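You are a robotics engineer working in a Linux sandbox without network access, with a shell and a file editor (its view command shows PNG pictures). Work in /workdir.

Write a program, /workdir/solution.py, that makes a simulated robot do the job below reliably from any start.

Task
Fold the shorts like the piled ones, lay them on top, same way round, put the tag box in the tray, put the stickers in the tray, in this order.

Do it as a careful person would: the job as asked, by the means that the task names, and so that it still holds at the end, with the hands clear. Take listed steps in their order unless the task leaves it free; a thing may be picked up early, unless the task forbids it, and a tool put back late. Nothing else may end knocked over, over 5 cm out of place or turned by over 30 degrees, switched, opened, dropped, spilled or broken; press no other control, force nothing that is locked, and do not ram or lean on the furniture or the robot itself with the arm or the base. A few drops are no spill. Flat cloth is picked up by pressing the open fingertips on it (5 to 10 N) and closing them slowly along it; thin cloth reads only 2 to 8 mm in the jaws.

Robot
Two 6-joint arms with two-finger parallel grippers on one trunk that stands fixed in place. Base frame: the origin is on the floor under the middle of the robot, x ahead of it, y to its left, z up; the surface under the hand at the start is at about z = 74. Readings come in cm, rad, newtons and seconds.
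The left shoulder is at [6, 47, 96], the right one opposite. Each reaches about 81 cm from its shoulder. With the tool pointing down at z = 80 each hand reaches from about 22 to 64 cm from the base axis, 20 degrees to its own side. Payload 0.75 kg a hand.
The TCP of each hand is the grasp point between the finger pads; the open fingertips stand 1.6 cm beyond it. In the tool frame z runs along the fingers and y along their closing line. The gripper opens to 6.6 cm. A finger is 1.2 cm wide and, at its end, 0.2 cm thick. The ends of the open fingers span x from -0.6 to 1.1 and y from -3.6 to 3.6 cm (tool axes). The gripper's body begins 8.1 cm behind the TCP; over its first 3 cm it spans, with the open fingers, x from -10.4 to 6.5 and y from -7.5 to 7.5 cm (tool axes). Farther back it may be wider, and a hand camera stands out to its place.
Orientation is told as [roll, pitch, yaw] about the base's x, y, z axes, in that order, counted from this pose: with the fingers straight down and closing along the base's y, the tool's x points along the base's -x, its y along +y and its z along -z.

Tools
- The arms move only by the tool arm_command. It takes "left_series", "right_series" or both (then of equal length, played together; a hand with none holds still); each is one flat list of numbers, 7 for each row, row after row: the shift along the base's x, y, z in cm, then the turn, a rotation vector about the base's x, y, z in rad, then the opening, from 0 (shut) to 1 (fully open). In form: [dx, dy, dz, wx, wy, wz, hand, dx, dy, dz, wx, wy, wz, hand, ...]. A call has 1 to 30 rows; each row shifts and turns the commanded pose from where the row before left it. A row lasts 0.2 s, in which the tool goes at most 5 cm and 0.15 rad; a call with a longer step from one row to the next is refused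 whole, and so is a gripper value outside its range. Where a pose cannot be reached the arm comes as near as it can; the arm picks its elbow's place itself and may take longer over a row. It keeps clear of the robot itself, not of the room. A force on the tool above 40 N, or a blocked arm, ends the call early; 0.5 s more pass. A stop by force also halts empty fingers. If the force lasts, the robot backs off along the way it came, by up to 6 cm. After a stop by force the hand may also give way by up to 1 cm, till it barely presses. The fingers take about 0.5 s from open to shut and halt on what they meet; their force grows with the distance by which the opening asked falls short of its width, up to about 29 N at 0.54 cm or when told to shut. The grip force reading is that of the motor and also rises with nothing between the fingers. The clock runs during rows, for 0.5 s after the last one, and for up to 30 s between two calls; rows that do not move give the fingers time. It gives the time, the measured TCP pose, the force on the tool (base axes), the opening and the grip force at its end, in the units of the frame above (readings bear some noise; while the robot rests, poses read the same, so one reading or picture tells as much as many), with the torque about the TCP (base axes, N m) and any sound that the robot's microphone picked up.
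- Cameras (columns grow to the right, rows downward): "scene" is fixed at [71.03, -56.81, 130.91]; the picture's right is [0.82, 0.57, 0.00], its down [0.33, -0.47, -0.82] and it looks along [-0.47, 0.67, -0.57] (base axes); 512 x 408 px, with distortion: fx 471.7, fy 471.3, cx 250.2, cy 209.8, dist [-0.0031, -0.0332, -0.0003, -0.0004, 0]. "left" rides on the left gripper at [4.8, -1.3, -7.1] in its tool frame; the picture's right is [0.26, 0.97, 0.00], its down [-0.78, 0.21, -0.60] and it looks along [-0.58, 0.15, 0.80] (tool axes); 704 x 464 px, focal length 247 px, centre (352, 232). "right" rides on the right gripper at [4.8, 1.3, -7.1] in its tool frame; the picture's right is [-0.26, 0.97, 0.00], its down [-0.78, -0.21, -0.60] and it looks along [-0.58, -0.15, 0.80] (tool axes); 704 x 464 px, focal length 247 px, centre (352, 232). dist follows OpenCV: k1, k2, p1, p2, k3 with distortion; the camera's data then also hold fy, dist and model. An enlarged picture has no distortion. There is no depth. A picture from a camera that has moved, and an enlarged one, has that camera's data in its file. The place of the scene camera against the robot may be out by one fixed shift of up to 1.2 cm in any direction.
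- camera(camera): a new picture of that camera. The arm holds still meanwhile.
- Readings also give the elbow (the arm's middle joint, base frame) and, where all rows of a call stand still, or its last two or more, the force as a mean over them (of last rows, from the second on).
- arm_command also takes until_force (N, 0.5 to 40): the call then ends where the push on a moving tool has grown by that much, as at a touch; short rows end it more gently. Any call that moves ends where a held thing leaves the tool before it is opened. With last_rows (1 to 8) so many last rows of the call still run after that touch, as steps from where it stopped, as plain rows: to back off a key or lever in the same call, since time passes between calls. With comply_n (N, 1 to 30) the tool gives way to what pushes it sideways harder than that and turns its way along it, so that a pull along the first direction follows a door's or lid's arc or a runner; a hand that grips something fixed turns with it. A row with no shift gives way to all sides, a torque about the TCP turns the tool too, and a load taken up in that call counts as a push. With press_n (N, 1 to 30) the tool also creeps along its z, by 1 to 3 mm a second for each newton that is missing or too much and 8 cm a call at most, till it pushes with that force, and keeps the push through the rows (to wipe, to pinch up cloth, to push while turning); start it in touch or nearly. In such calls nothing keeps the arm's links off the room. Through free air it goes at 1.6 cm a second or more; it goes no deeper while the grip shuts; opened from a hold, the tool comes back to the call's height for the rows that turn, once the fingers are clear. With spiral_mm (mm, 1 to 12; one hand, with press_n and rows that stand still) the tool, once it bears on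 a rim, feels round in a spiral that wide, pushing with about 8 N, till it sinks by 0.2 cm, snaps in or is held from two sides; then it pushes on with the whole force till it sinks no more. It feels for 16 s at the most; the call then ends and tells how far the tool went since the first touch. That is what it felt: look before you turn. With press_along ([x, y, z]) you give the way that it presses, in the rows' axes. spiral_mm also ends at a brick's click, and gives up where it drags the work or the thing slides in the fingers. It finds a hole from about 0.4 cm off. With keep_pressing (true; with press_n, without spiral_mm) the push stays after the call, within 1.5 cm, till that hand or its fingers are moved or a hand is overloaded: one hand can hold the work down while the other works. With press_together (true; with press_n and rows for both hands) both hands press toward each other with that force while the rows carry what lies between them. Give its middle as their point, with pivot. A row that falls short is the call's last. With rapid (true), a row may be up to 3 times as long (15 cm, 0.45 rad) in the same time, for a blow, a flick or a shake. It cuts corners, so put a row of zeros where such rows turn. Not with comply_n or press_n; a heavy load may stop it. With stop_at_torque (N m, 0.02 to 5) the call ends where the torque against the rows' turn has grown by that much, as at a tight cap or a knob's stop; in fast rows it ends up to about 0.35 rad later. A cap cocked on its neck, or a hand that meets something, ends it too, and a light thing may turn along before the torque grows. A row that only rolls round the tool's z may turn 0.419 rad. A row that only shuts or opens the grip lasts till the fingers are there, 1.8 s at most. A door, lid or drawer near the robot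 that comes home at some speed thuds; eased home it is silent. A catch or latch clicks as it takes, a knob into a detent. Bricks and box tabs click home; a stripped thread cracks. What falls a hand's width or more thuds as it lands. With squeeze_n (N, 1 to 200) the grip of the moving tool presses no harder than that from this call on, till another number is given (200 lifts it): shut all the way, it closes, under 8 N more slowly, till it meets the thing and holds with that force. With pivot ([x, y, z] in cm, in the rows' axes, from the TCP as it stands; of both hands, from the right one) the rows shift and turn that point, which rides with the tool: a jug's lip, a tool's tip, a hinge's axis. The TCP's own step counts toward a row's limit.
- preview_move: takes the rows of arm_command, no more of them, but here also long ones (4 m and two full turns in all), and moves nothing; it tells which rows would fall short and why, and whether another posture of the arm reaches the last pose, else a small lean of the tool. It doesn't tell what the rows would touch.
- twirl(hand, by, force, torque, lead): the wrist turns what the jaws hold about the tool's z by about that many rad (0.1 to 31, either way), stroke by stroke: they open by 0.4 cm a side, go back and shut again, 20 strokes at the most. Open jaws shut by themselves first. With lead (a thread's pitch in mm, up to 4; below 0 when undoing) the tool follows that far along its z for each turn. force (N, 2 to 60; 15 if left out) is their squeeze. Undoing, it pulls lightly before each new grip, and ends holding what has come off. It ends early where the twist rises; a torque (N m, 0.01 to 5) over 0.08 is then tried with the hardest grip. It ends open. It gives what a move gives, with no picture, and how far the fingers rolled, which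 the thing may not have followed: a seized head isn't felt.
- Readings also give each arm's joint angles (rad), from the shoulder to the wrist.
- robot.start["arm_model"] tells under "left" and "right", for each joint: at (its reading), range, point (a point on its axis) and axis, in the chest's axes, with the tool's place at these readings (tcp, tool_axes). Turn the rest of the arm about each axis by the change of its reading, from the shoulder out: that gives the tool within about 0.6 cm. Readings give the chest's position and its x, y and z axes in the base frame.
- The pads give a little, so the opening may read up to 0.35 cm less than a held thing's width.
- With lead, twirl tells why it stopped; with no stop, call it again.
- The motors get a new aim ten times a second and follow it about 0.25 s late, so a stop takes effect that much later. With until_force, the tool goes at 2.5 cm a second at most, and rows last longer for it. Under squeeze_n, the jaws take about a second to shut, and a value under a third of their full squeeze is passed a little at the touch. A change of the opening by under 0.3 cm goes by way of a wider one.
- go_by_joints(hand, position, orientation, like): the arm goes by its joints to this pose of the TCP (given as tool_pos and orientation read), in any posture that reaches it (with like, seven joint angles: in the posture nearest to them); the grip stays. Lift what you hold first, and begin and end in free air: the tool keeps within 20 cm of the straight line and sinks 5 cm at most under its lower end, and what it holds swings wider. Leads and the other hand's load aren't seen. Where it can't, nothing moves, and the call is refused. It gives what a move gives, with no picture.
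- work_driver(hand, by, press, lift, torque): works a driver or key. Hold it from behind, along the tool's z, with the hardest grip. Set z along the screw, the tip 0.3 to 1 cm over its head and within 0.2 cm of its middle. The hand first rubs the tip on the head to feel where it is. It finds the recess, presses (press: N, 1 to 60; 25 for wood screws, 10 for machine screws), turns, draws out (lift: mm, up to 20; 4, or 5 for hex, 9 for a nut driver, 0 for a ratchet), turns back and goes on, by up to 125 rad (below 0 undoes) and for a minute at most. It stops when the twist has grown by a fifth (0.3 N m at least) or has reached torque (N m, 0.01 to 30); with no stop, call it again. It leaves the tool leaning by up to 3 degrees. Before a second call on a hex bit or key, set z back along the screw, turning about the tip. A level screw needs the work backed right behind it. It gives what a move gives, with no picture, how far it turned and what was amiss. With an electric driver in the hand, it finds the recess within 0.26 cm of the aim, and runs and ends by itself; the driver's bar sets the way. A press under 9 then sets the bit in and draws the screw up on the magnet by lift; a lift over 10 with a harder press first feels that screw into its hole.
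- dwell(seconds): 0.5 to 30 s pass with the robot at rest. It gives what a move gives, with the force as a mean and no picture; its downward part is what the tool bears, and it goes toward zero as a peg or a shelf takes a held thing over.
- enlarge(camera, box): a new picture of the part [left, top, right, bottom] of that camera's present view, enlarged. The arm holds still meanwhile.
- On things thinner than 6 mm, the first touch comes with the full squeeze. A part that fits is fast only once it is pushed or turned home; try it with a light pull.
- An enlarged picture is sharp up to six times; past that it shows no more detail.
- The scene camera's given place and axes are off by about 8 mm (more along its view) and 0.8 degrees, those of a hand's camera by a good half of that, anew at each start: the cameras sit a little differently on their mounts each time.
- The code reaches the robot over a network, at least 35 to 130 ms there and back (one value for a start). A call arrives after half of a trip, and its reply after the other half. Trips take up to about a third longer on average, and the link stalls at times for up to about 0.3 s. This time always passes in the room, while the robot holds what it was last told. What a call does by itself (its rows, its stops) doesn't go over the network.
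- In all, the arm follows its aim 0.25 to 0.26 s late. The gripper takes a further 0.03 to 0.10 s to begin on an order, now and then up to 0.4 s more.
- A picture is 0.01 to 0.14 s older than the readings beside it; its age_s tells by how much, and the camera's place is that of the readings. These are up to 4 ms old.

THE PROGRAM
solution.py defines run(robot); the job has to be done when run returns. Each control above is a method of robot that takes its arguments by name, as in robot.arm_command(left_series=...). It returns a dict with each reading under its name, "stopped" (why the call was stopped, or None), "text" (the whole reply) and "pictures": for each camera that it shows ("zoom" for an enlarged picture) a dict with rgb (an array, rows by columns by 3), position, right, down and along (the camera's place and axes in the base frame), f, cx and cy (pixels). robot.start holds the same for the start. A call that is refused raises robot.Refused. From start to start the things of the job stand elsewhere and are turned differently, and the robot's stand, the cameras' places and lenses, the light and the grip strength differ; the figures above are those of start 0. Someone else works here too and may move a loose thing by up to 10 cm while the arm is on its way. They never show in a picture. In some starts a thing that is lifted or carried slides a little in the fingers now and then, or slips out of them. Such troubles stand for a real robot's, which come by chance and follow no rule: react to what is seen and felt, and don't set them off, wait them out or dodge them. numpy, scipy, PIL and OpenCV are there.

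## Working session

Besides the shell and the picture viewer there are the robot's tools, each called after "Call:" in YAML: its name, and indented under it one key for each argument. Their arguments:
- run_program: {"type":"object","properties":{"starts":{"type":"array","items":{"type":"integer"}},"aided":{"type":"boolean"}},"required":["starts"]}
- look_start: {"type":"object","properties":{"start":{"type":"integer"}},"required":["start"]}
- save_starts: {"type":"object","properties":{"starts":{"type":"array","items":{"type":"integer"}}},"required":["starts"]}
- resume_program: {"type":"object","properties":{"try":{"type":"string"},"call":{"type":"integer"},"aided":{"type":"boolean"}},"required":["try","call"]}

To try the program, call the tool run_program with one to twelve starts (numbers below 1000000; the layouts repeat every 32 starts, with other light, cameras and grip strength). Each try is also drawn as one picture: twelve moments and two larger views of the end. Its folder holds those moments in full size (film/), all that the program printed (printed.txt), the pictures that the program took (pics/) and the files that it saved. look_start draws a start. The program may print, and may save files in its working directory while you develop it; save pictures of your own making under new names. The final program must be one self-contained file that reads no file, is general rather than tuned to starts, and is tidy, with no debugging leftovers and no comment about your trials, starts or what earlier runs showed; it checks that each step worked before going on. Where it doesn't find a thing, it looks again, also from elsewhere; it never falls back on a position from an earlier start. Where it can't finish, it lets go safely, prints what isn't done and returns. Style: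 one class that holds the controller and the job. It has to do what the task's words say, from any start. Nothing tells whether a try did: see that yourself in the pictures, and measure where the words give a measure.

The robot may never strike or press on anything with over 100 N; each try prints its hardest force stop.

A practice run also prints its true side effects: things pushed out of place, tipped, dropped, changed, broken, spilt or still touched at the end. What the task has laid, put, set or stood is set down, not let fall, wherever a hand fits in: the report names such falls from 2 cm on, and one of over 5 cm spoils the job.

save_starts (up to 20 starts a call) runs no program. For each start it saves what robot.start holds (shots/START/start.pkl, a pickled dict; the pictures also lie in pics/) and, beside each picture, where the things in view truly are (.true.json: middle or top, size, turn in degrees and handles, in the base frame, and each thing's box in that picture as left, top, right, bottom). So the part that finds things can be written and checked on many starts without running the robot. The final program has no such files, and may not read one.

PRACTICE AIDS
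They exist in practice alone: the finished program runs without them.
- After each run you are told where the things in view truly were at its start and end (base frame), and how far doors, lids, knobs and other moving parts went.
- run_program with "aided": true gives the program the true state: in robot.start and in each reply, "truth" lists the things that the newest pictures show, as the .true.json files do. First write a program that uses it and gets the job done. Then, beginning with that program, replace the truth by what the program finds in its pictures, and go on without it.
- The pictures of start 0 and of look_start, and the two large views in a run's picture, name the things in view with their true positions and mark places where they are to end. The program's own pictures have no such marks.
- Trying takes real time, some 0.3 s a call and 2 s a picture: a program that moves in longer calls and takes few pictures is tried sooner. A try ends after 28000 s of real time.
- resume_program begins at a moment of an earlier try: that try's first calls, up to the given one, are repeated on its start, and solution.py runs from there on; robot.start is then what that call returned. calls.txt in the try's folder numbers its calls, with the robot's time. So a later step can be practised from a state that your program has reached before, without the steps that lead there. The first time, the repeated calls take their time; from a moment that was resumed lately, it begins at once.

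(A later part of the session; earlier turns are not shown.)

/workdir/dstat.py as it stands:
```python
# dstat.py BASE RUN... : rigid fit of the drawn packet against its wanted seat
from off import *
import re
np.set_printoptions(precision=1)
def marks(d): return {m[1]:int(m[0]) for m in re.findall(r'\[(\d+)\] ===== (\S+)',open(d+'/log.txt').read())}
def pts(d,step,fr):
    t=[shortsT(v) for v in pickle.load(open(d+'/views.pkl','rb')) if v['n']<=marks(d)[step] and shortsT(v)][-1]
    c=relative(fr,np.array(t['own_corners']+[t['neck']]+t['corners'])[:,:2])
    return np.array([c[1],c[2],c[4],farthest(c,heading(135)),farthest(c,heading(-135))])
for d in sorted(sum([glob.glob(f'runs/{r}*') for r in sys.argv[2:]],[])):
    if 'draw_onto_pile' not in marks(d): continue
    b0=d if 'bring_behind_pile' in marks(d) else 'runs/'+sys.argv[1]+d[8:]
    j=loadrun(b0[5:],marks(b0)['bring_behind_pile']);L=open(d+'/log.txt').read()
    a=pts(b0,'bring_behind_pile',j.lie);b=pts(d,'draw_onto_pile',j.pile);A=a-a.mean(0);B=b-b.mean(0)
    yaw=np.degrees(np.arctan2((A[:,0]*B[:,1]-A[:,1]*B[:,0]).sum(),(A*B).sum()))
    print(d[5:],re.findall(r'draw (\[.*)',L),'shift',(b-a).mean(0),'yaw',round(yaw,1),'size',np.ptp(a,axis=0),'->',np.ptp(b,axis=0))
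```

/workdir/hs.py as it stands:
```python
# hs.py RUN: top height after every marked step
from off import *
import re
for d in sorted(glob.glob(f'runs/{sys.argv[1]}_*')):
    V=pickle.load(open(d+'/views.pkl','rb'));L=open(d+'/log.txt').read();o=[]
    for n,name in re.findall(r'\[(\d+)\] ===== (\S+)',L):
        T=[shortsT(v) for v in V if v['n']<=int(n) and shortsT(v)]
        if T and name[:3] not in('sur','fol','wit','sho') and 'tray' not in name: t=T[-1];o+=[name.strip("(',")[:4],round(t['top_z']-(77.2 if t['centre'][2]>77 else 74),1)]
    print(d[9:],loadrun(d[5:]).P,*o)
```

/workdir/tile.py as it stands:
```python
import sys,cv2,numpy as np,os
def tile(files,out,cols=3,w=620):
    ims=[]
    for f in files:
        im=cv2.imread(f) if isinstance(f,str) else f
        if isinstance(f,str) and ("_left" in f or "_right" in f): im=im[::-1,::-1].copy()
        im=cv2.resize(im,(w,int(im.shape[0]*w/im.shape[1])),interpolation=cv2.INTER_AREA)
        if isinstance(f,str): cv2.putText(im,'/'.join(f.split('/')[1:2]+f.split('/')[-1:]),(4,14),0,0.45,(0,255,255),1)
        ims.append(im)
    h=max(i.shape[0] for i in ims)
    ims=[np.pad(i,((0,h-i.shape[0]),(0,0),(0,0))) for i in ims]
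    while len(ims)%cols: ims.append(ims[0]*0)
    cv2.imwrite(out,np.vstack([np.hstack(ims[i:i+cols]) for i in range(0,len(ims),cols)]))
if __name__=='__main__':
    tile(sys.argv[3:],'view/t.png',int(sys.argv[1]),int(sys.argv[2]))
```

Call:
run_program:
  starts: [64,66,67,70,71,76,83,85,89,94]
  aided: true

```text
start 64: the program ran to its end; ended at 475 s after 315 calls; force stops 0; side effects: team shorts is still touched; picture: runs/038_start64/film.png
truly, at the start (base frame, cm): red shorts middle [48.8, -23.0, 74.3], its own corners (two of the hem, then the upper outer ends) [[25.0, 8.7, 74.6], [25.0, -54.7, 74.6], [73.0, -42.8, 74.7], [72.9, -3.5, 75.1]], the middle of its top edge [73.0, -23.0, 74.2], 100% lying open; tag box middle [33.8, 28.2, 75.4], turned 61.0 degrees; order tray top [48.0, 21.0, 74.4], turned -90.0 degrees; stickers middle [29.5, 12.9, 75.3], turned 176.0 degrees; tray middle [48.0, 21.0, 76.0], turned -90.0 degrees
truly, at the end (base frame, cm): red shorts middle [37.5, -55.2, 85.5], its own corners (two of the hem, then the upper outer ends) [[21.7, -49.2, 84.3], [42.4, -80.2, 77.4], [48.8, -71.8, 77.6], [26.9, -48.6, 90.8]], the middle of its top edge [40.6, -60.2, 82.9], 17% lying open; tag box middle [33.8, 28.2, 75.4], turned 61.0 degrees; order tray top [48.0, 21.0, 74.4], turned -90.0 degrees; stickers middle [29.5, 12.9, 75.3], turned 176.0 degrees; tray middle [48.0, 21.0, 76.0], turned -90.0 degrees

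start 66: the program ran to its end; ended at 472 s after 308 calls; force stops 0; side effects: team shorts is still touched; picture: runs/038_start66/film.png
truly, at the start (base frame, cm): red shorts middle [53.8, -18.0, 74.3], its own corners (two of the hem, then the upper outer ends) [[30.0, 13.7, 74.6], [30.0, -49.7, 74.6], [78.0, -37.8, 74.7], [77.9, 1.5, 75.1]], the middle of its top edge [78.0, -18.0, 74.2], 100% lying open; tag box middle [37.5, 40.2, 75.4], turned -27.0 degrees; order tray top [53.0, 26.0, 74.4], turned -90.0 degrees; stickers middle [34.8, 24.2, 75.3], turned 170.0 degrees; tray middle [53.0, 26.0, 76.0], turned -90.0 degrees
truly, at the end (base frame, cm): red shorts middle [32.0, -37.6, 95.0], its own corners (two of the hem, then the upper outer ends) [[24.3, -44.5, 87.3], [30.3, -45.5, 86.1], [40.6, -44.1, 88.0], [38.6, -45.0, 89.6]], the middle of its top edge [39.5, -32.9, 80.2], 11% lying open; tag box middle [37.5, 40.2, 75.4], turned -27.0 degrees; order tray top [53.0, 26.0, 74.4], turned -90.0 degrees; stickers middle [34.8, 24.2, 75.3], turned 170.0 degrees; tray middle [53.0, 26.0, 76.0], turned -90.0 degrees; folded red shorts middle [44.0, -67.0, 76.4], turned -90.0 degrees

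start 67: the program ran to its end; ended at 486 s after 312 calls; force stops 0; side effects: team shorts is still touched; picture: runs/038_start67/film.png
truly, at the start (base frame, cm): red shorts middle [48.8, -23.0, 74.3], its own corners (two of the hem, then the upper outer ends) [[25.0, 8.7, 74.6], [25.0, -54.7, 74.6], [73.0, -42.8, 74.7], [72.9, -3.5, 75.1]], the middle of its top edge [73.0, -23.0, 74.2], 100% lying open; tag box middle [27.0, 23.7, 75.4], turned -5.0 degrees; order tray top [48.0, 21.0, 74.4], turned -90.0 degrees; stickers middle [26.7, 16.0, 75.3], turned -93.0 degrees; tray middle [48.0, 21.0, 76.0], turned -90.0 degrees
truly, at the end (base frame, cm): red shorts middle [36.2, -55.2, 85.3], its own corners (two of the hem, then the upper outer ends) [[26.7, -40.8, 84.8], [49.2, -75.3, 77.4], [46.7, -73.2, 77.6], [27.4, -55.4, 91.1]], the middle of its top edge [43.4, -60.9, 82.8], 18% lying open; tag box middle [27.0, 23.7, 75.4], turned -5.0 degrees; order tray top [48.0, 21.0, 74.4], turned -90.0 degrees; stickers middle [26.7, 16.0, 75.3], turned -93.0 degrees; tray middle [48.0, 21.0, 76.0], turned -90.0 degrees

start 70: the program ran to its end; ended at 476 s after 312 calls; force stops 0; side effects: none; picture: runs/038_start70/film.png
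truly, at the start (base frame, cm): red shorts middle [48.8, -28.0, 74.3], its own corners (two of the hem, then the upper outer ends) [[25.0, 3.7, 74.6], [25.0, -59.7, 74.6], [73.0, -47.8, 74.7], [72.9, -8.5, 75.1]], the middle of its top edge [73.0, -28.0, 74.2], 100% lying open; tag box middle [28.0, 17.7, 75.4], turned -173.0 degrees; order tray top [48.0, 16.0, 74.4], turned -90.0 degrees; stickers middle [27.2, 8.2, 75.3], turned 4.0 degrees; tray middle [48.0, 16.0, 76.0], turned -90.0 degrees
truly, at the end (base frame, cm): red shorts middle [39.7, -77.6, 78.1], its own corners (two of the hem, then the upper outer ends) [[46.9, -94.6, 77.4], [48.7, -94.3, 77.5], [54.5, -84.4, 77.6], [53.1, -82.6, 79.1]], the middle of its top edge [54.6, -64.7, 78.2], 31% lying open; tag box middle [28.0, 17.7, 75.4], turned -173.0 degrees; order tray top [48.0, 16.0, 74.4], turned -90.0 degrees; stickers middle [27.2, 8.2, 75.3], turned 4.0 degrees; tray middle [48.0, 16.0, 76.0], turned -90.0 degrees

start 71: the program ran to its end; ended at 489 s after 319 calls; force stops 0; side effects: team shorts is still touched; picture: runs/038_start71/film.png
truly, at the start (base frame, cm): red shorts middle [48.8, -23.0, 74.3], its own corners (two of the hem, then the upper outer ends) [[25.0, 8.7, 74.6], [25.0, -54.7, 74.6], [73.0, -42.8, 74.7], [72.9, -3.5, 75.1]], the middle of its top edge [73.0, -23.0, 74.2], 100% lying open; tag box middle [32.1, 35.7, 75.4], turned -62.0 degrees; order tray top [48.0, 21.0, 74.4], turned -90.0 degrees; stickers middle [34.9, 18.6, 75.3], turned 98.0 degrees; tray middle [48.0, 21.0, 76.0], turned -90.0 degrees
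truly, at the end (base frame, cm): red shorts middle [32.6, -36.4, 86.6], its own corners (two of the hem, then the upper outer ends) [[21.4, -30.5, 80.0], [38.9, -43.8, 75.0], [44.2, -41.0, 74.1], [34.3, -43.8, 89.2]], the middle of its top edge [37.4, -30.1, 87.8], 14% lying open; tag box middle [32.1, 35.7, 75.4], turned -62.0 degrees; order tray top [48.0, 21.0, 74.4], turned -90.0 degrees; stickers middle [34.9, 18.6, 75.3], turned 98.0 degrees; tray middle [48.0, 21.0, 76.0], turned -90.0 degrees

start 76: the program ran to its end; ended at 471 s after 310 calls; force stops 0; side effects: none; picture: runs/038_start76/film.png
truly, at the start (base frame, cm): red shorts middle [48.8, -33.0, 74.3], its own corners (two of the hem, then the upper outer ends) [[25.0, -1.3, 74.6], [25.0, -64.7, 74.6], [73.0, -52.8, 74.7], [72.9, -13.5, 75.1]], the middle of its top edge [73.0, -33.0, 74.2], 100% lying open; tag box middle [37.1, 26.2, 75.4], turned 78.0 degrees; order tray top [48.0, 11.0, 74.4], turned -90.0 degrees; stickers middle [30.8, 8.0, 75.3], turned -66.0 degrees; tray middle [48.0, 11.0, 76.0], turned -90.0 degrees
truly, at the end (base frame, cm): red shorts middle [39.2, -81.2, 78.1], its own corners (two of the hem, then the upper outer ends) [[47.2, -97.3, 77.3], [48.8, -97.3, 78.4], [54.5, -86.3, 77.7], [52.2, -87.3, 78.6]], the middle of its top edge [53.4, -68.5, 79.6], 30% lying open; tag box middle [37.1, 26.2, 75.4], turned 78.0 degrees; order tray top [48.0, 11.0, 74.4], turned -90.0 degrees; stickers middle [30.8, 8.0, 75.3], turned -66.0 degrees

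start 83: the program ran to its end; ended at 466 s after 315 calls; force stops 0; side effects: team shorts is still touched; picture: runs/038_start83/film.png
truly, at the start (base frame, cm): red shorts middle [53.8, -28.0, 74.3], its own corners (two of the hem, then the upper outer ends) [[30.0, 3.7, 74.6], [30.0, -59.7, 74.6], [78.0, -47.8, 74.7], [77.9, -8.5, 75.1]], the middle of its top edge [78.0, -28.0, 74.2], 100% lying open; tag box middle [41.7, 30.0, 75.4], turned 110.0 degrees; order tray top [53.0, 16.0, 74.4], turned -90.0 degrees; stickers middle [39.2, 14.9, 75.3], turned -32.0 degrees; tray middle [53.0, 16.0, 76.0], turned -90.0 degrees
truly, at the end (base frame, cm): red shorts middle [31.5, -38.1, 87.7], its own corners (two of the hem, then the upper outer ends) [[24.2, -31.2, 82.0], [35.9, -54.3, 75.0], [41.7, -37.5, 74.1], [42.1, -35.1, 86.8]], the middle of its top edge [28.2, -28.5, 83.8], 16% lying open; tag box middle [41.7, 30.0, 75.4], turned 110.0 degrees; order tray top [53.0, 16.0, 74.4], turned -90.0 degrees; stickers middle [39.2, 14.9, 75.3], turned -32.0 degrees

start 85: the program ran to its end; ended at 477 s after 320 calls; force stops 0; side effects: team shorts is still touched; picture: runs/038_start85/film.png
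truly, at the start (base frame, cm): red shorts middle [48.8, -18.0, 74.3], its own corners (two of the hem, then the upper outer ends) [[25.0, 13.7, 74.6], [25.0, -49.7, 74.6], [73.0, -37.8, 74.7], [72.9, 1.5, 75.1]], the middle of its top edge [73.0, -18.0, 74.2], 100% lying open; tag box middle [28.6, 39.3, 75.4], turned -65.0 degrees; order tray top [48.0, 26.0, 74.4], turned -90.0 degrees; stickers middle [26.4, 25.8, 75.3], turned -14.0 degrees; tray middle [48.0, 26.0, 76.0], turned -90.0 degrees
truly, at the end (base frame, cm): red shorts middle [39.7, -53.7, 85.7], its own corners (two of the hem, then the upper outer ends) [[27.5, -39.9, 87.4], [53.6, -75.3, 77.4], [55.6, -68.4, 77.7], [31.9, -55.6, 91.4]], the middle of its top edge [48.4, -57.9, 82.6], 21% lying open; tag box middle [28.6, 39.3, 75.4], turned -65.0 degrees; order tray top [48.0, 26.0, 74.4], turned -90.0 degrees; stickers middle [26.4, 25.8, 75.3], turned -14.0 degrees; tray middle [48.0, 26.0, 76.0], turned -90.0 degrees; folded red shorts middle [43.3, -67.3, 76.4], turned -84.0 degrees

start 89: the program ran to its end; ended at 469 s after 321 calls; force stops 0; side effects: team shorts is still touched; picture: runs/038_start89/film.png
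truly, at the start (base frame, cm): red shorts middle [53.8, -28.0, 74.3], its own corners (two of the hem, then the upper outer ends) [[30.0, 3.7, 74.6], [30.0, -59.7, 74.6], [78.0, -47.8, 74.7], [77.9, -8.5, 75.1]], the middle of its top edge [78.0, -28.0, 74.2], 100% lying open; tag box middle [38.6, 24.1, 75.4], turned 49.0 degrees; order tray top [53.0, 16.0, 74.4], turned -90.0 degrees; stickers middle [38.6, 11.6, 75.3], turned -79.0 degrees; tray middle [53.0, 16.0, 76.0], turned -90.0 degrees
truly, at the end (base frame, cm): red shorts middle [35.6, -50.2, 88.2], its own corners (two of the hem, then the upper outer ends) [[29.0, -42.9, 83.8], [40.1, -73.0, 78.8], [47.8, -55.6, 74.3], [40.6, -43.5, 88.0]], the middle of its top edge [34.7, -42.8, 80.0], 17% lying open; tag box middle [38.6, 24.1, 75.4], turned 49.0 degrees; order tray top [53.0, 16.0, 74.4], turned -90.0 degrees; stickers middle [38.6, 11.6, 75.3], turned -79.0 degrees

start 94: the program ran to its end; ended at 450 s after 306 calls; force stops 0; side effects: none; picture: runs/038_start94/film.png
truly, at the start (base frame, cm): red shorts middle [48.8, -38.0, 74.3], its own corners (two of the hem, then the upper outer ends) [[25.0, -6.3, 74.6], [25.0, -69.7, 74.6], [73.0, -57.8, 74.7], [72.9, -18.5, 75.1]], the middle of its top edge [73.0, -38.0, 74.2], 100% lying open; tag box middle [41.7, 21.8, 75.4], turned 177.0 degrees; order tray top [48.0, 6.0, 74.4], turned -90.0 degrees; stickers middle [34.7, 0.8, 75.3], turned 110.0 degrees; tray middle [48.0, 6.0, 76.0], turned -90.0 degrees
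truly, at the end (base frame, cm): red shorts middle [40.9, -85.7, 78.1], its own corners (two of the hem, then the upper outer ends) [[48.1, -102.4, 77.3], [50.6, -101.5, 77.5], [57.7, -88.1, 77.3], [56.2, -89.3, 79.2]], the middle of its top edge [54.2, -70.5, 79.4], 32% lying open; tag box middle [41.7, 21.8, 75.4], turned 177.0 degrees; order tray top [48.0, 6.0, 74.4], turned -90.0 degrees; stickers middle [34.7, 0.8, 75.3], turned 110.0 degrees
```

```bash
cd /workdir; python3 hs.py 038; python3 rep.py 038 | grep -v '!' | sed -e 's/hem.*OUT far.left.near.right//' | paste - - ; python3 dstat.py 038 038; grep -A75 "===== show" runs/038_start64/log.txt | head -78 | cut -c1-130
```

```text
start64 {'brush': 1} tuck 3.8 brin 3.9 draw 3.0 pat 3.0 pat 2.7 pat 10.3 pat 11.3 chec 35.9
start66 {'brush': 0} tuck 4.4 brin 4.3 draw 4.5 pat 3.8 pat 3.4 pat 10.9 pat 11.5 chec 36.5
start67 {'brush': 0} tuck 3.9 brin 3.9 draw 4.0 pat 3.5 pat 3.0 pat 10.3 pat 10.4 chec 35.4
start70 {'brush': 0} tuck 3.2 brin 3.2 draw 3.9 pat 2.9 pat 2.9 pat 2.8 pat 2.8 chec 2.8
start71 {'brush': 0} tuck 3.6 brin 3.7 draw 3.9 pat 11.2 pat 12.8 pat 11.2 pat 11.1 chec 35.8
start76 {'brush': 1} tuck 4.0 brin 3.9 draw 2.7 pat 2.7 pat 2.7 pat 2.7 pat 2.7 chec 2.7
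start83 {'brush': 0} tuck 4.0 brin 3.9 draw 3.9 pat 10.1 pat 12.1 pat 10.3 pat 11.3 chec 35.4
start85 {'brush': 0} tuck 4.7 brin 4.6 draw 4.5 pat 4.5 pat 3.8 pat 9.5 pat 9.9 chec 36.0
start89 {'brush': 0} tuck 3.8 brin 3.7 draw 3.9 pat 10.2 pat 11.4 pat 10.7 pat 11.1 chec 35.2
start94 {'brush': 0} tuck 3.5 brin 3.5 draw 3.7 pat 3.4 pat 3.2 pat 3.2 pat 3.2 chec 3.2
start64 {brush:1} A [1.8 1.2 1.7] B [-0.8 1.5 2.1] top 2.4 pk [27.4 30.4] 	     [-0.5 -1. -0.7 0.1] h 3.0 0.31
start66 {brush:0} A [-0.2 0.8 1.3] B [-2. -1.5 1.9] top 2.7 pk [28.3 31.7] 	     [0.3 -0.6 0.9 -1.3] h 4.5 0.3
start67 {brush:0} A [0.5 1.3 2.6] B [-1.3 1. 2.1] top 2.7 pk [27.  29.2] 	     [-0.8 -1.3 0.8 -1.2] h 4.0 0.29
start70 {brush:0} A [2. -0. 1.8] B [-1. 1.7 2.1] top 2.5 pk [27.4 30.3] 	     [-0.1 -1.6 -0.8 -0.3] h 3.9 0.3
start71 {brush:0} A [0.8 1.1 2.4] B [-1.2 1. 2.3] top 2.5 pk [27.1 30.4] 	     [-1.1 -1.3 -0.4 -0.8] h 3.9 0.3
start76 {brush:1} A [1.9 0.8 1.9] B [-1.1 -0.2 1.4] top 2.5 pk [27.5 30.3] 	     [-0.5 -1. 1.3 -0.4] h 2.7 0.3
start83 {brush:0} A [2.9 2.1 2.4] B [-0.6 1.5 2.5] top 2.5 pk [27.5 31.1] 	     [0.5 -0.4 -1.6 -1. ] h 3.9 0.31
start85 {brush:0} A [4.4 1.2 0.9] B [-1.1 -0.7 2.3] top 4.0 pk [27.3 29.9] 	     [0.3 -0.9 -0.2 -0.2] h 4.5 0.3
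start89 {brush:0} A [1. 1.5 3. ] B [-1.3 0.1 1.6] top 3.0 pk [28.2 30.4] 	     [1.1 -0.7 -0.8 -0.6] h 3.9 0.3
start94 {brush:0} A [2. 0.2 1.5] B [-0.9 -0.9 2.2] top 2.4 pk [29.  31.7] 	     [1.2 1.1 0.2 -0.9] h 3.7 0.32
038_start64 ['[-12.5   2. ] -94.04 10'] shift [-0.6 -1.1] yaw -1.9 size [26.3 30.5] -> [26.4 30.7]
038_start66 ['[-12.1   1.9] -89.52 0'] shift [-0.6  0.2] yaw -0.6 size [28.4 31. ] -> [28.9 29.3]
038_start67 ['[-11.8   2.1] -90.83 0'] shift [-0.3 -0.6] yaw -2.0 size [26.6 29. ] -> [27.7 29.1]
038_start70 ['[-12.4   1.8] -87.96 5'] shift [-0.2 -1.1] yaw -0.4 size [26.7 30.2] -> [26.7 29.7]
038_start71 ['[-11.9   1.8] -86.17 0'] shift [-0.6 -0.9] yaw 0.9 size [27.1 30.4] -> [26.4 29.6]
038_start76 ['[-12.2   2. ] -84.01 10'] shift [-0.9 -0.8] yaw -2.9 size [27.5 30.7] -> [28.  30.1]
038_start83 ['[-12.2   2. ] -86.46 25'] shift [ 0.6 -0.4] yaw 1.4 size [27.9 31.3] -> [27.  29.9]
038_start85 ['[-12.1   2.1] -82.89 0'] shift [-0.3 -0.5] yaw -3.9 size [25.3 30.3] -> [27.5 30.2]
038_start89 ['[-12.2   2.1] -62.55 40'] shift [ 0.3 -0.6] yaw 1.3 size [28.6 30.7] -> [28.4 30.4]
038_start94 ['[-12.5   2. ] -84.72 35'] shift [-0.3  0.6] yaw 2.9 size [28.6 31.2] -> [29.7 30.8]
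[259] ===== show 391.2
[260]   . r tip [ 32.8 -70.   82.2] goal [ 33.1 -70.1  82.3] F [0.2, -1.4, 2.8] w 6.59  
[261]   . r tip [ 32.9 -70.   80.8] goal [ 33.1 -70.1  80.8] F [1.7, -0.2, 3.0] w 6.59 3 
[262]   . r tip [ 32.9 -70.   80.2] goal [ 33.1 -70.1  80.2] F [1.3, -1.0, 2.7] w 6.59 3 
[263]   . r tip [ 32.9 -70.   79.4] goal [ 33.1 -70.1  79.4] F [0.6, -1.1, 1.6] w 6.59 3 
[264]   . r tip [ 32.9 -70.   78.9] goal [ 33.1 -70.1  78.9] F [0.5, -1.0, 4.5] w 6.59 3 
[265]   . r tip [ 32.9 -70.   78.4] goal [ 33.1 -70.1  78.4] F [-1.4, 1.3, 4.3] w 6.59 3 
[266]   . r tip [ 32.9 -70.   78.4] goal [ 33.1 -70.1  78.4] F [-0.6, 0.7, 5.8] w 6.59 3 
[267]   . r tip [ 32.9 -70.   78.4] goal [ 33.1 -70.1  78.4] F [-0.2, 0.2, 5.8] w 6.59  
[268]   . r tip [ 32.4 -69.6  87.2] goal [ 33.1 -70.1  88.4] F [-0.3, -0.3, -4.0] w 6.59  
[269] ===== ('pat', [-10.5, 1.5]) 407.6
[270]   . r tip [ 33.  -61.5  82.2] goal [ 33.5 -61.5  82.3] F [0.9, 0.0, 2.5] w 6.59  
[271]   . r tip [ 33.  -61.3  82. ] goal [ 33.5 -61.5  82.3] F [-5.5, 3.6, 0.1] w 6.59  
[272]   . r tip [ 33.4 -61.5  82.2] goal [ 33.5 -61.5  82.3] F [-4.8, 1.9, 1.3] w 6.59  
[273]   . r tip [ 33.8 -61.7  81.3] goal [ 33.5 -61.5  81.3] F [1.7, -0.4, 2.8] w 6.59 3 
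[274]   . r tip [ 33.9 -61.7  80.7] goal [ 33.5 -61.5  80.7] F [1.5, -1.1, 3.4] w 6.59 3 
[275]   . r tip [ 33.8 -61.7  80. ] goal [ 33.5 -61.5  80. ] F [1.3, -1.5, 3.0] w 6.59 3 
[276]   . r tip [ 33.8 -61.7  79.4] goal [ 33.5 -61.5  79.4] F [0.2, -0.3, 2.9] w 6.59 3 
[277]   . r tip [ 33.8 -61.6  78.8] goal [ 33.5 -61.5  78.8] F [-0.1, 0.3, 3.3] w 6.59 3 
[278]   . r tip [ 33.8 -61.7  78.5] goal [ 33.5 -61.5  78.5] F [0.3, 0.0, 5.3] w 6.59 3 
[279]   . r tip [ 33.8 -61.6  78.4] goal [ 33.5 -61.5  78.5] F [-0.3, -0.6, 7.3] w 6.59  
[280]   . r tip [ 33.2 -61.4  87.4] goal [ 33.5 -61.5  88.5] F [1.2, 0.8, -3.6] w 6.59  
[281] T [[47.0, -87.9, 76.9], [49.0, -89.4, 76.8], [54.6, -80.0, 77.6], [52.7, -78.8, 79.5]] [57.0, -60.6, 78.5] 79.9
[281] ===== ('pat', [-11, 10]) 424.4
[282]   . r tip [ 32.3 -77.8  82.3] goal [ 31.9 -78.   82.3] F [2.0, -0.4, 2.4] w 6.59  
[283]   . r tip [ 32.  -77.9  82. ] goal [ 31.9 -78.   82.3] F [1.2, -1.2, 2.4] w 6.59  
[284]   . r tip [ 32.  -78.   80.7] goal [ 31.9 -78.   80.7] F [0.9, -1.1, 3.4] w 6.59 3 
[285]   . r tip [ 32. -78.  80.] goal [ 31.9 -78.   80. ] F [1.4, -0.2, 3.5] w 6.59 3 
[286]   . r tip [ 32.  -78.   79.3] goal [ 31.9 -78.   79.3] F [0.6, -1.4, 3.0] w 6.59 3 
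[287]   . r tip [ 32.  -77.9  78.6] goal [ 31.9 -78.   78.6] F [1.3, -0.1, 3.6] w 6.4 3 
[288]   . r tip [ 32.  -78.   78.3] goal [ 31.9 -78.   78.3] F [-0.3, 0.9, 7.7] w 6.4 3 
[289]   . r tip [ 32.  -78.   78.2] goal [ 31.9 -78.   78.2] F [0.5, 1.9, 6.9] w 6.4 3 
[290]   . r tip [ 32.  -78.   78.2] goal [ 31.9 -78.   78.2] F [-0.5, 1.4, 6.4] w 6.4  
[291]   . r tip [ 31.5 -77.5  86.7] goal [ 31.9 -78.   88.2] F [-2.1, 5.5, -11.1] w 6.44  
[292] T [[46.9, -88.0, 77.0], [48.7, -89.5, 76.8], [54.6, -80.0, 77.6], [49.6, -80.8, 79.7]] [56.3, -63.1, 80.2] 87.5
[292] ===== ('pat', [-11, -6.5]) 440.7
[293]   . r tip [ 46.3 -74.1  82.1] goal [ 46.3 -73.8  82.3] F [1.2, -1.7, 1.8] w 6.4  
[294]   . r tip [ 46.3 -74.   80.3] goal [ 46.3 -73.8  80.3] F [1.5, 0.3, 3.9] w 6.4 3 
[295]   . r tip [ 46.3 -74.   80. ] goal [ 46.3 -73.8  80. ] F [-1.3, 0.5, 4.4] w 6.4 3 
[296]   . r tip [ 46.3 -74.   79.7] goal [ 46.3 -73.8  79.7] F [-0.6, 0.5, 4.6] w 6.4 3 
[297]   . r tip [ 46.3 -74.   79.5] goal [ 46.3 -73.8  79.5] F [1.5, 0.2, 4.4] w 6.4 3 
[298]   . r tip [ 46.3 -74.   79.2] goal [ 46.3 -73.8  79.2] F [0.2, 1.9, 4.5] w 6.4 3 
[299]   . r tip [ 46.3 -74.   79.2] goal [ 46.3 -73.8  79.2] F [0.1, 1.2, 6.0] w 6.4 3 
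[300]   . r tip [ 46.3 -74.   79.1] goal [ 46.3 -73.8  79.2] F [-1.2, 1.6, 5.3] w 6.4  
[301]   . r tip [ 45.8 -73.8  86.9] goal [ 46.3 -73.8  89.2] F [0.1, -1.2, -4.4] w 6.4  
[302] T [[46.9, -88.0, 77.0], [48.8, -89.5, 76.9], [54.6, -80.0, 77.6], [49.7, -80.8, 79.5]] [56.5, -62.8, 79.7] 88.5
[302] ===== ('pat', [3, -1]) 456.0
[303]   . r tip [ 44.9 -62.4 106.2] goal [ 44.8 -62.2 108. ] F [1.3, -0.1, -6.1] w 0.59  
[304] T [[34.0, -57.9, 84.1], [47.4, -87.6, 77.3], [54.1, -79.8, 77.5], [39.7, -68.5, 88.3]] [56.8, -66.3, 79.5] 107.6
[305]   . r tip [ 44.9 -62.5 106.6] goal [ 44.8 -62.2 108. ] F [-1.6, -0.3, -4.9] w 6.59  
[306] T [[32.1, -62.0, 80.3], [47.3, -87.6, 77.3], [54.1, -79.8, 77.5], [39.8, -69.3, 87.2]] [57.0, -64.9, 79.3] 107.0
[307]   . r tip [ 31.1 -70.7 112.6] goal [ 30.8 -70.2 114. ] F [1.7, -1.2, -4.6] w 0.18  
[308] T [[27.5, -79.6, 86.4], [47.3, -87.6, 77.2], [54.2, -79.3, 77.5], [28.1, -75.7, 94.2]] [44.5, -75.0, 83.5] 113.0
[309]   . r tip [ 31.1 -70.6 112.8] goal [ 30.8 -70.2 114. ] F [-0.1, 0.2, -6.3] w 6.59  
[310] T [[26.1, -79.9, 85.9], [47.3, -87.6, 77.2], [54.2, -79.3, 77.5], [28.1, -77.1, 93.2]] [44.8, -75.9, 83.0] 113.1
[310] stack [ 1.5 -0.2  1.1 -0.8]
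[310] ===== check_stack 464.6
[311]   . r tip [ 32.1 -40.6 109.6] goal [ 32. -40. 110.] F [0.3, -1.1, 1.9] w 6.59  
[312]   . l tip [ 33.5  -6.6 110.6] goal [ 33.   -6.2 112. ] F [-6.6, 8.2, -4.4] w 0.0  
[314] T [[21.5, -48.6, 84.4], [42.4, -80.2, 77.4], [48.8, -71.8, 77.6], [27.0, -48.6, 90.8]] [40.6, -60.2, 82.9] 109.8
[315]   . l tip [ 32.5  39.4 109.3] goal [ 32.  40. 110.] F [4.8, -1.6, 2.4] w 0.0  
[315] ===== show 474.5
```

```bash
cd /workdir && cat stages.py halves.py astat.py; python3 halves.py 038
```

```text
# stages.py RUN_startK... : ortho of every watch after the survey
from off import *
ims=[];cols=0
for name in sys.argv[1:]:
    j=loadrun(name);S=sorted(int(f.split('state')[1][:-4]) for f in glob.glob(j.dir+'state*.pkl'))
    V=[v for v in j.V if v['n']>S[0] or j.V[0]['n']>5];row=[]
    for i in range(0,len(V)-3,4):
        T=shortsT(V[i+3]) or shortsT(V[i]);P=np.array(T['own_corners']+[T['neck']]);c=np.array(T['centre'][:2])
        im,px=ortho(j,[V[i+k] for k in(2,3,0,1)],c,(62,56),1 if T['centre'][2]<77 else 4.2,5.5,f"{name} {V[i]['n']}");row.append(im)
        for p,q,col in zip(px(P),P,[(0,255,0),(255,0,0),(255,0,0),(0,255,0),(0,255,255)]): cv2.circle(im,tuple(p),3,col,-1);cv2.putText(im,f'{q[2]-74:.1f}',tuple(p+[4,0]),0,0.4,col,1)
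    ims.append(row);cols=max(cols,len(row))
tile([r[i] if i<len(r) else r[0]*0 for r in ims for i in range(cols)],'view/t.png',cols,ims[0][0].shape[1])
from off import *
import re
ims=[[],[]]
for d in sorted(glob.glob(f'runs/{sys.argv[1]}_*')):
    L=open(d+'/log.txt').read();j=loadrun(d[5:])
    for row,key,size in((0,r'\[(\d+)\] folded half',(54,38)),(1,r'\[(\d+)\] packet',(38,38))):
        m=re.findall(key,L)
        if not m: ims[row].append(np.zeros((size[0]*5,190,3),np.uint8));continue
        n=int(m[row-1]);R=[v for v in j.V if v['n']<=n][-4:];T=shortsT(R[-1]) or shortsT(R[0]);P=np.array(T['own_corners']+[T['neck']]+T['corners'])
        im,px=ortho(j,[R[i] for i in(2,3,0,1)],(P.min(0)+P.max(0))/2,size,1.2,5,d[14:]+str(list(j.P.values())));ims[row].append(im)
        for p,col in zip(px(P),[(0,255,0),(255,0,0),(255,0,0),(0,255,0)]): cv2.circle(im,tuple(p),2,col,-1)
cv2.imwrite('view/t.png',np.vstack([np.hstack(r) for r in ims]))
from off import *
import re
np.set_printoptions(precision=1)
for d in sorted(sum([glob.glob(f'runs/{r}*') for r in sys.argv[1:]],[])):
    L=open(d+'/log.txt').read();M={m[1]:int(m[0]) for m in re.findall(r'\[(\d+)\] ===== (\S+)',L)}
    if 'fold_leg' not in M: continue
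    j=loadrun(d[5:],M['fold_leg']);T=lambda n:[shortsT(v) for v in j.V if v['n']<=n and shortsT(v)][-1]
    R=[(int(m[0]),np.array(m[1].split(),float),np.array(m[2].split(),float),float(m[3])) for m in re.findall(r'\[(\d+)\]   \. r tip \[(.*?)\] goal \[(.*?)\].* w (\S+)',L) if M['fold_waist']<int(m[0])<=M['fold_leg']]
    G=[r for r in R if 0.05<r[3]<1.5];C0=np.array(T(G[0][0])['own_corners']);t=T(M['fold_leg']);C=np.array(t['own_corners'])
    c=relative(np.r_[0,0,bearing(C[2]-C[1])-13.9],C[:,:2]);after=[r for r in R if r[0]>G[-1][0]]
    print(d[5:],'r',round(j.distance('right',G[0][2])),'out',round(j.outward('right',G[0][2])),'tip-A',G[1][1]-C0[0],'w',G[1][3],G[-1][3],'end-hem',G[-1][1]-C0[1],'wiped',after[1][1]-C0[1],'drag',(C[1]-C0[1])[:2],'| A',np.r_[c[0]-c[1],C[0,2]-74],'top',round(t['top_z']-74,1))
```

View /workdir/view/t.png

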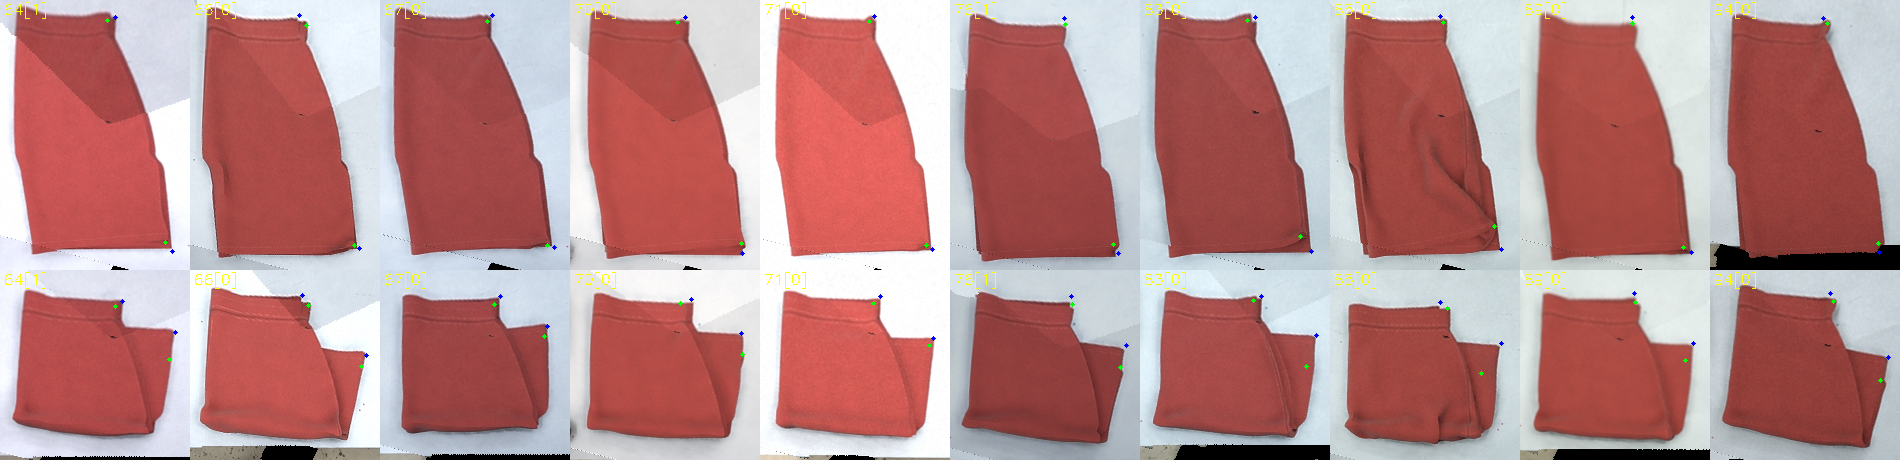

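```bash
cd /workdir && python3 astat.py 037 038; python3 tile.py 3 630 $(for k in 64 76 85 70 94 89; do ls runs/038_start$k/z*.png | head -1; done)
```

```text
037_start64 r 67 out 48 tip-A [ 0.1 -1.4  1.1] w 0.33 0.3 end-hem [ 1.9 -0.9  1.6] wiped [ 0.8 -3.2  1.4] drag [-0.4 -2.6] | A [1.9 1.9 2.1] top 2.4
037_start65 r 66 out 42 tip-A [-0.2 -1.7  0.8] w 0.35 0.35 end-hem [ 1.1 -0.8  1.5] wiped [-0.1 -3.3  1.4] drag [-1.2 -3.5] | A [1.4 1.3 1.5] top 2.5
037_start66 r 70 out 48 tip-A [-0.1 -1.   0.8] w 0.84 0.84 end-hem [ 1.3 -0.6  1.7] wiped [-0.1 -2.8  1.5] drag [-0.3 -1.7] | A [ 1.5 -0.4  2.1] top 2.6
037_start70 r 63 out 45 tip-A [-0.4 -1.9  0.8] w 0.21 0.18 end-hem [ 0.5 -1.5  1.5] wiped [-0.8 -4.   1.5] drag [ 0.1 -4. ] | A [1.9 0.8 1.9] top 2.5
037_start72 r 60 out 41 tip-A [ 0.5 -1.8  0.3] w 0.86 0.37 end-hem [ 1.7 -1.   1.6] wiped [-0.1 -3.1  1.4] drag [-0.7 -1.3] | A [ 1.4 -0.5  2.1] top 2.5
037_start73 r 70 out 50 tip-A [ 0.4 -1.2  1.1] w 0.27 0.27 end-hem [ 1.8 -0.8  1.7] wiped [ 0.3 -3.1  1.7] drag [ 0.1 -1.9] | A [ 1.2 -0.8  2.4] top 2.6
037_start74 r 58 out 42 tip-A [ 0.  -1.7  0.1] w 0.36 0.32 end-hem [ 1.6 -0.9  1.6] wiped [-0.1 -3.1  1.3] drag [-0.4 -2.2] | A [1.1 0.7 1.9] top 2.6
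037_start78 r 57 out 38 tip-A [ 0.3 -2.   0.3] w 0.29 0.26 end-hem [ 2.1 -0.9  1.5] wiped [ 0.9 -3.4  1.6] drag [-0.1 -3.7] | A [ 0.4 -0.1  2.1] top 2.4
037_start83 r 66 out 41 tip-A [-0.4 -2.   0.6] w 0.9 0.29 end-hem [ 1.  -1.   1.6] wiped [-0.3 -3.5  1.5] drag [ 0.2 -3.3] | A [-0.6 -1.   2.1] top 2.5
037_start87 r 70 out 48 tip-A [ 0.6 -1.8  0.6] w 0.26 0.21 end-hem [ 2.5 -1.2  1.5] wiped [ 1.3 -3.5  1.5] drag [-0.3 -0.8] | A [1.9 1.3 3.2] top 3.2
037_start90 r 57 out 37 tip-A [-0.2 -2.1  0.4] w 0.87 0.84 end-hem [ 1.3 -0.9  1.6] wiped [ 0.  -3.5  1.6] drag [-0.5 -2. ] | A [1.4 0.4 2.2] top 2.7
037_start92 r 69 out 51 tip-A [-0.2 -2.1  0.9] w 0.46 0.42 end-hem [ 0.7 -1.1  1.6] wiped [-0.8 -3.5  1.5] drag [-0.8 -4.2] | A [1.4 2.5 2.8] top 2.9
038_start64 r 67 out 47 tip-A [ 0.5 -1.4  1. ] w 0.33 0.22 end-hem [ 1.6 -0.9  1.6] wiped [ 0.3 -3.4  1.4] drag [-0.6 -2.5] | A [1.8 1.2 1.7] top 2.4
038_start66 r 70 out 48 tip-A [ 0.3 -1.2  0.8] w 0.38 0.34 end-hem [ 2.2 -0.8  1.7] wiped [ 0.6 -3.2  1.3] drag [-2.  -4.9] | A [-0.2  0.8  1.3] top 2.7
038_start67 r 67 out 48 tip-A [-0.1 -1.5  1.3] w 0.4 0.25 end-hem [ 1.7 -0.8  1.6] wiped [ 0.6 -3.5  1.5] drag [-0.5 -4.9] | A [0.5 1.3 2.6] top 2.8
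038_start70 r 63 out 45 tip-A [-0.3 -2.1  0.7] w 0.21 0.18 end-hem [ 0.4 -1.6  1.5] wiped [-0.8 -4.1  1.5] drag [-0.1 -3.6] | A [ 2.  -0.   1.8] top 2.6
038_start71 r 68 out 47 tip-A [-0.5 -1.7  1.2] w 0.72 0.14 end-hem [ 0.9 -1.1  1.6] wiped [-0.2 -3.5  1.5] drag [ 0.  -2.7] | A [0.8 1.1 2.4] top 2.6
038_start76 r 59 out 42 tip-A [-1.  -1.6  0.2] w 0.24 0.24 end-hem [ 0.6 -0.7  1.4] wiped [-0.9 -3.2  1.5] drag [-0.8 -2.7] | A [1.9 0.8 1.9] top 2.6
038_start83 r 66 out 42 tip-A [-0.3 -1.8  0.5] w 0.8 0.26 end-hem [ 1.2 -0.8  1.5] wiped [-0.1 -3.2  1.4] drag [-0.7 -3.7] | A [2.9 2.1 2.4] top 2.6
038_start85 r 70 out 50 tip-A [-0.5 -1.5  0.7] w 0.25 0.25 end-hem [ 1.3 -1.   1.6] wiped [ 0.2 -3.4  1.8] drag [-2.  -3.1] | A [4.4 1.2 0.9] top 4.1
038_start89 r 65 out 42 tip-A [-0.7 -2.5  0.6] w 0.27 0.27 end-hem [ 1.1 -1.1  1.5] wiped [-0.3 -3.5  1.3] drag [-0.8 -3.4] | A [1.  1.5 3. ] top 3.0
038_start94 r 55 out 38 tip-A [-0.6 -2.   0.2] w 0.33 0.3 end-hem [ 0.9 -0.9  1.4] wiped [-0.3 -3.4  1.4] drag [-0.8 -1.8] | A [2.  0.2 1.5] top 2.4
```

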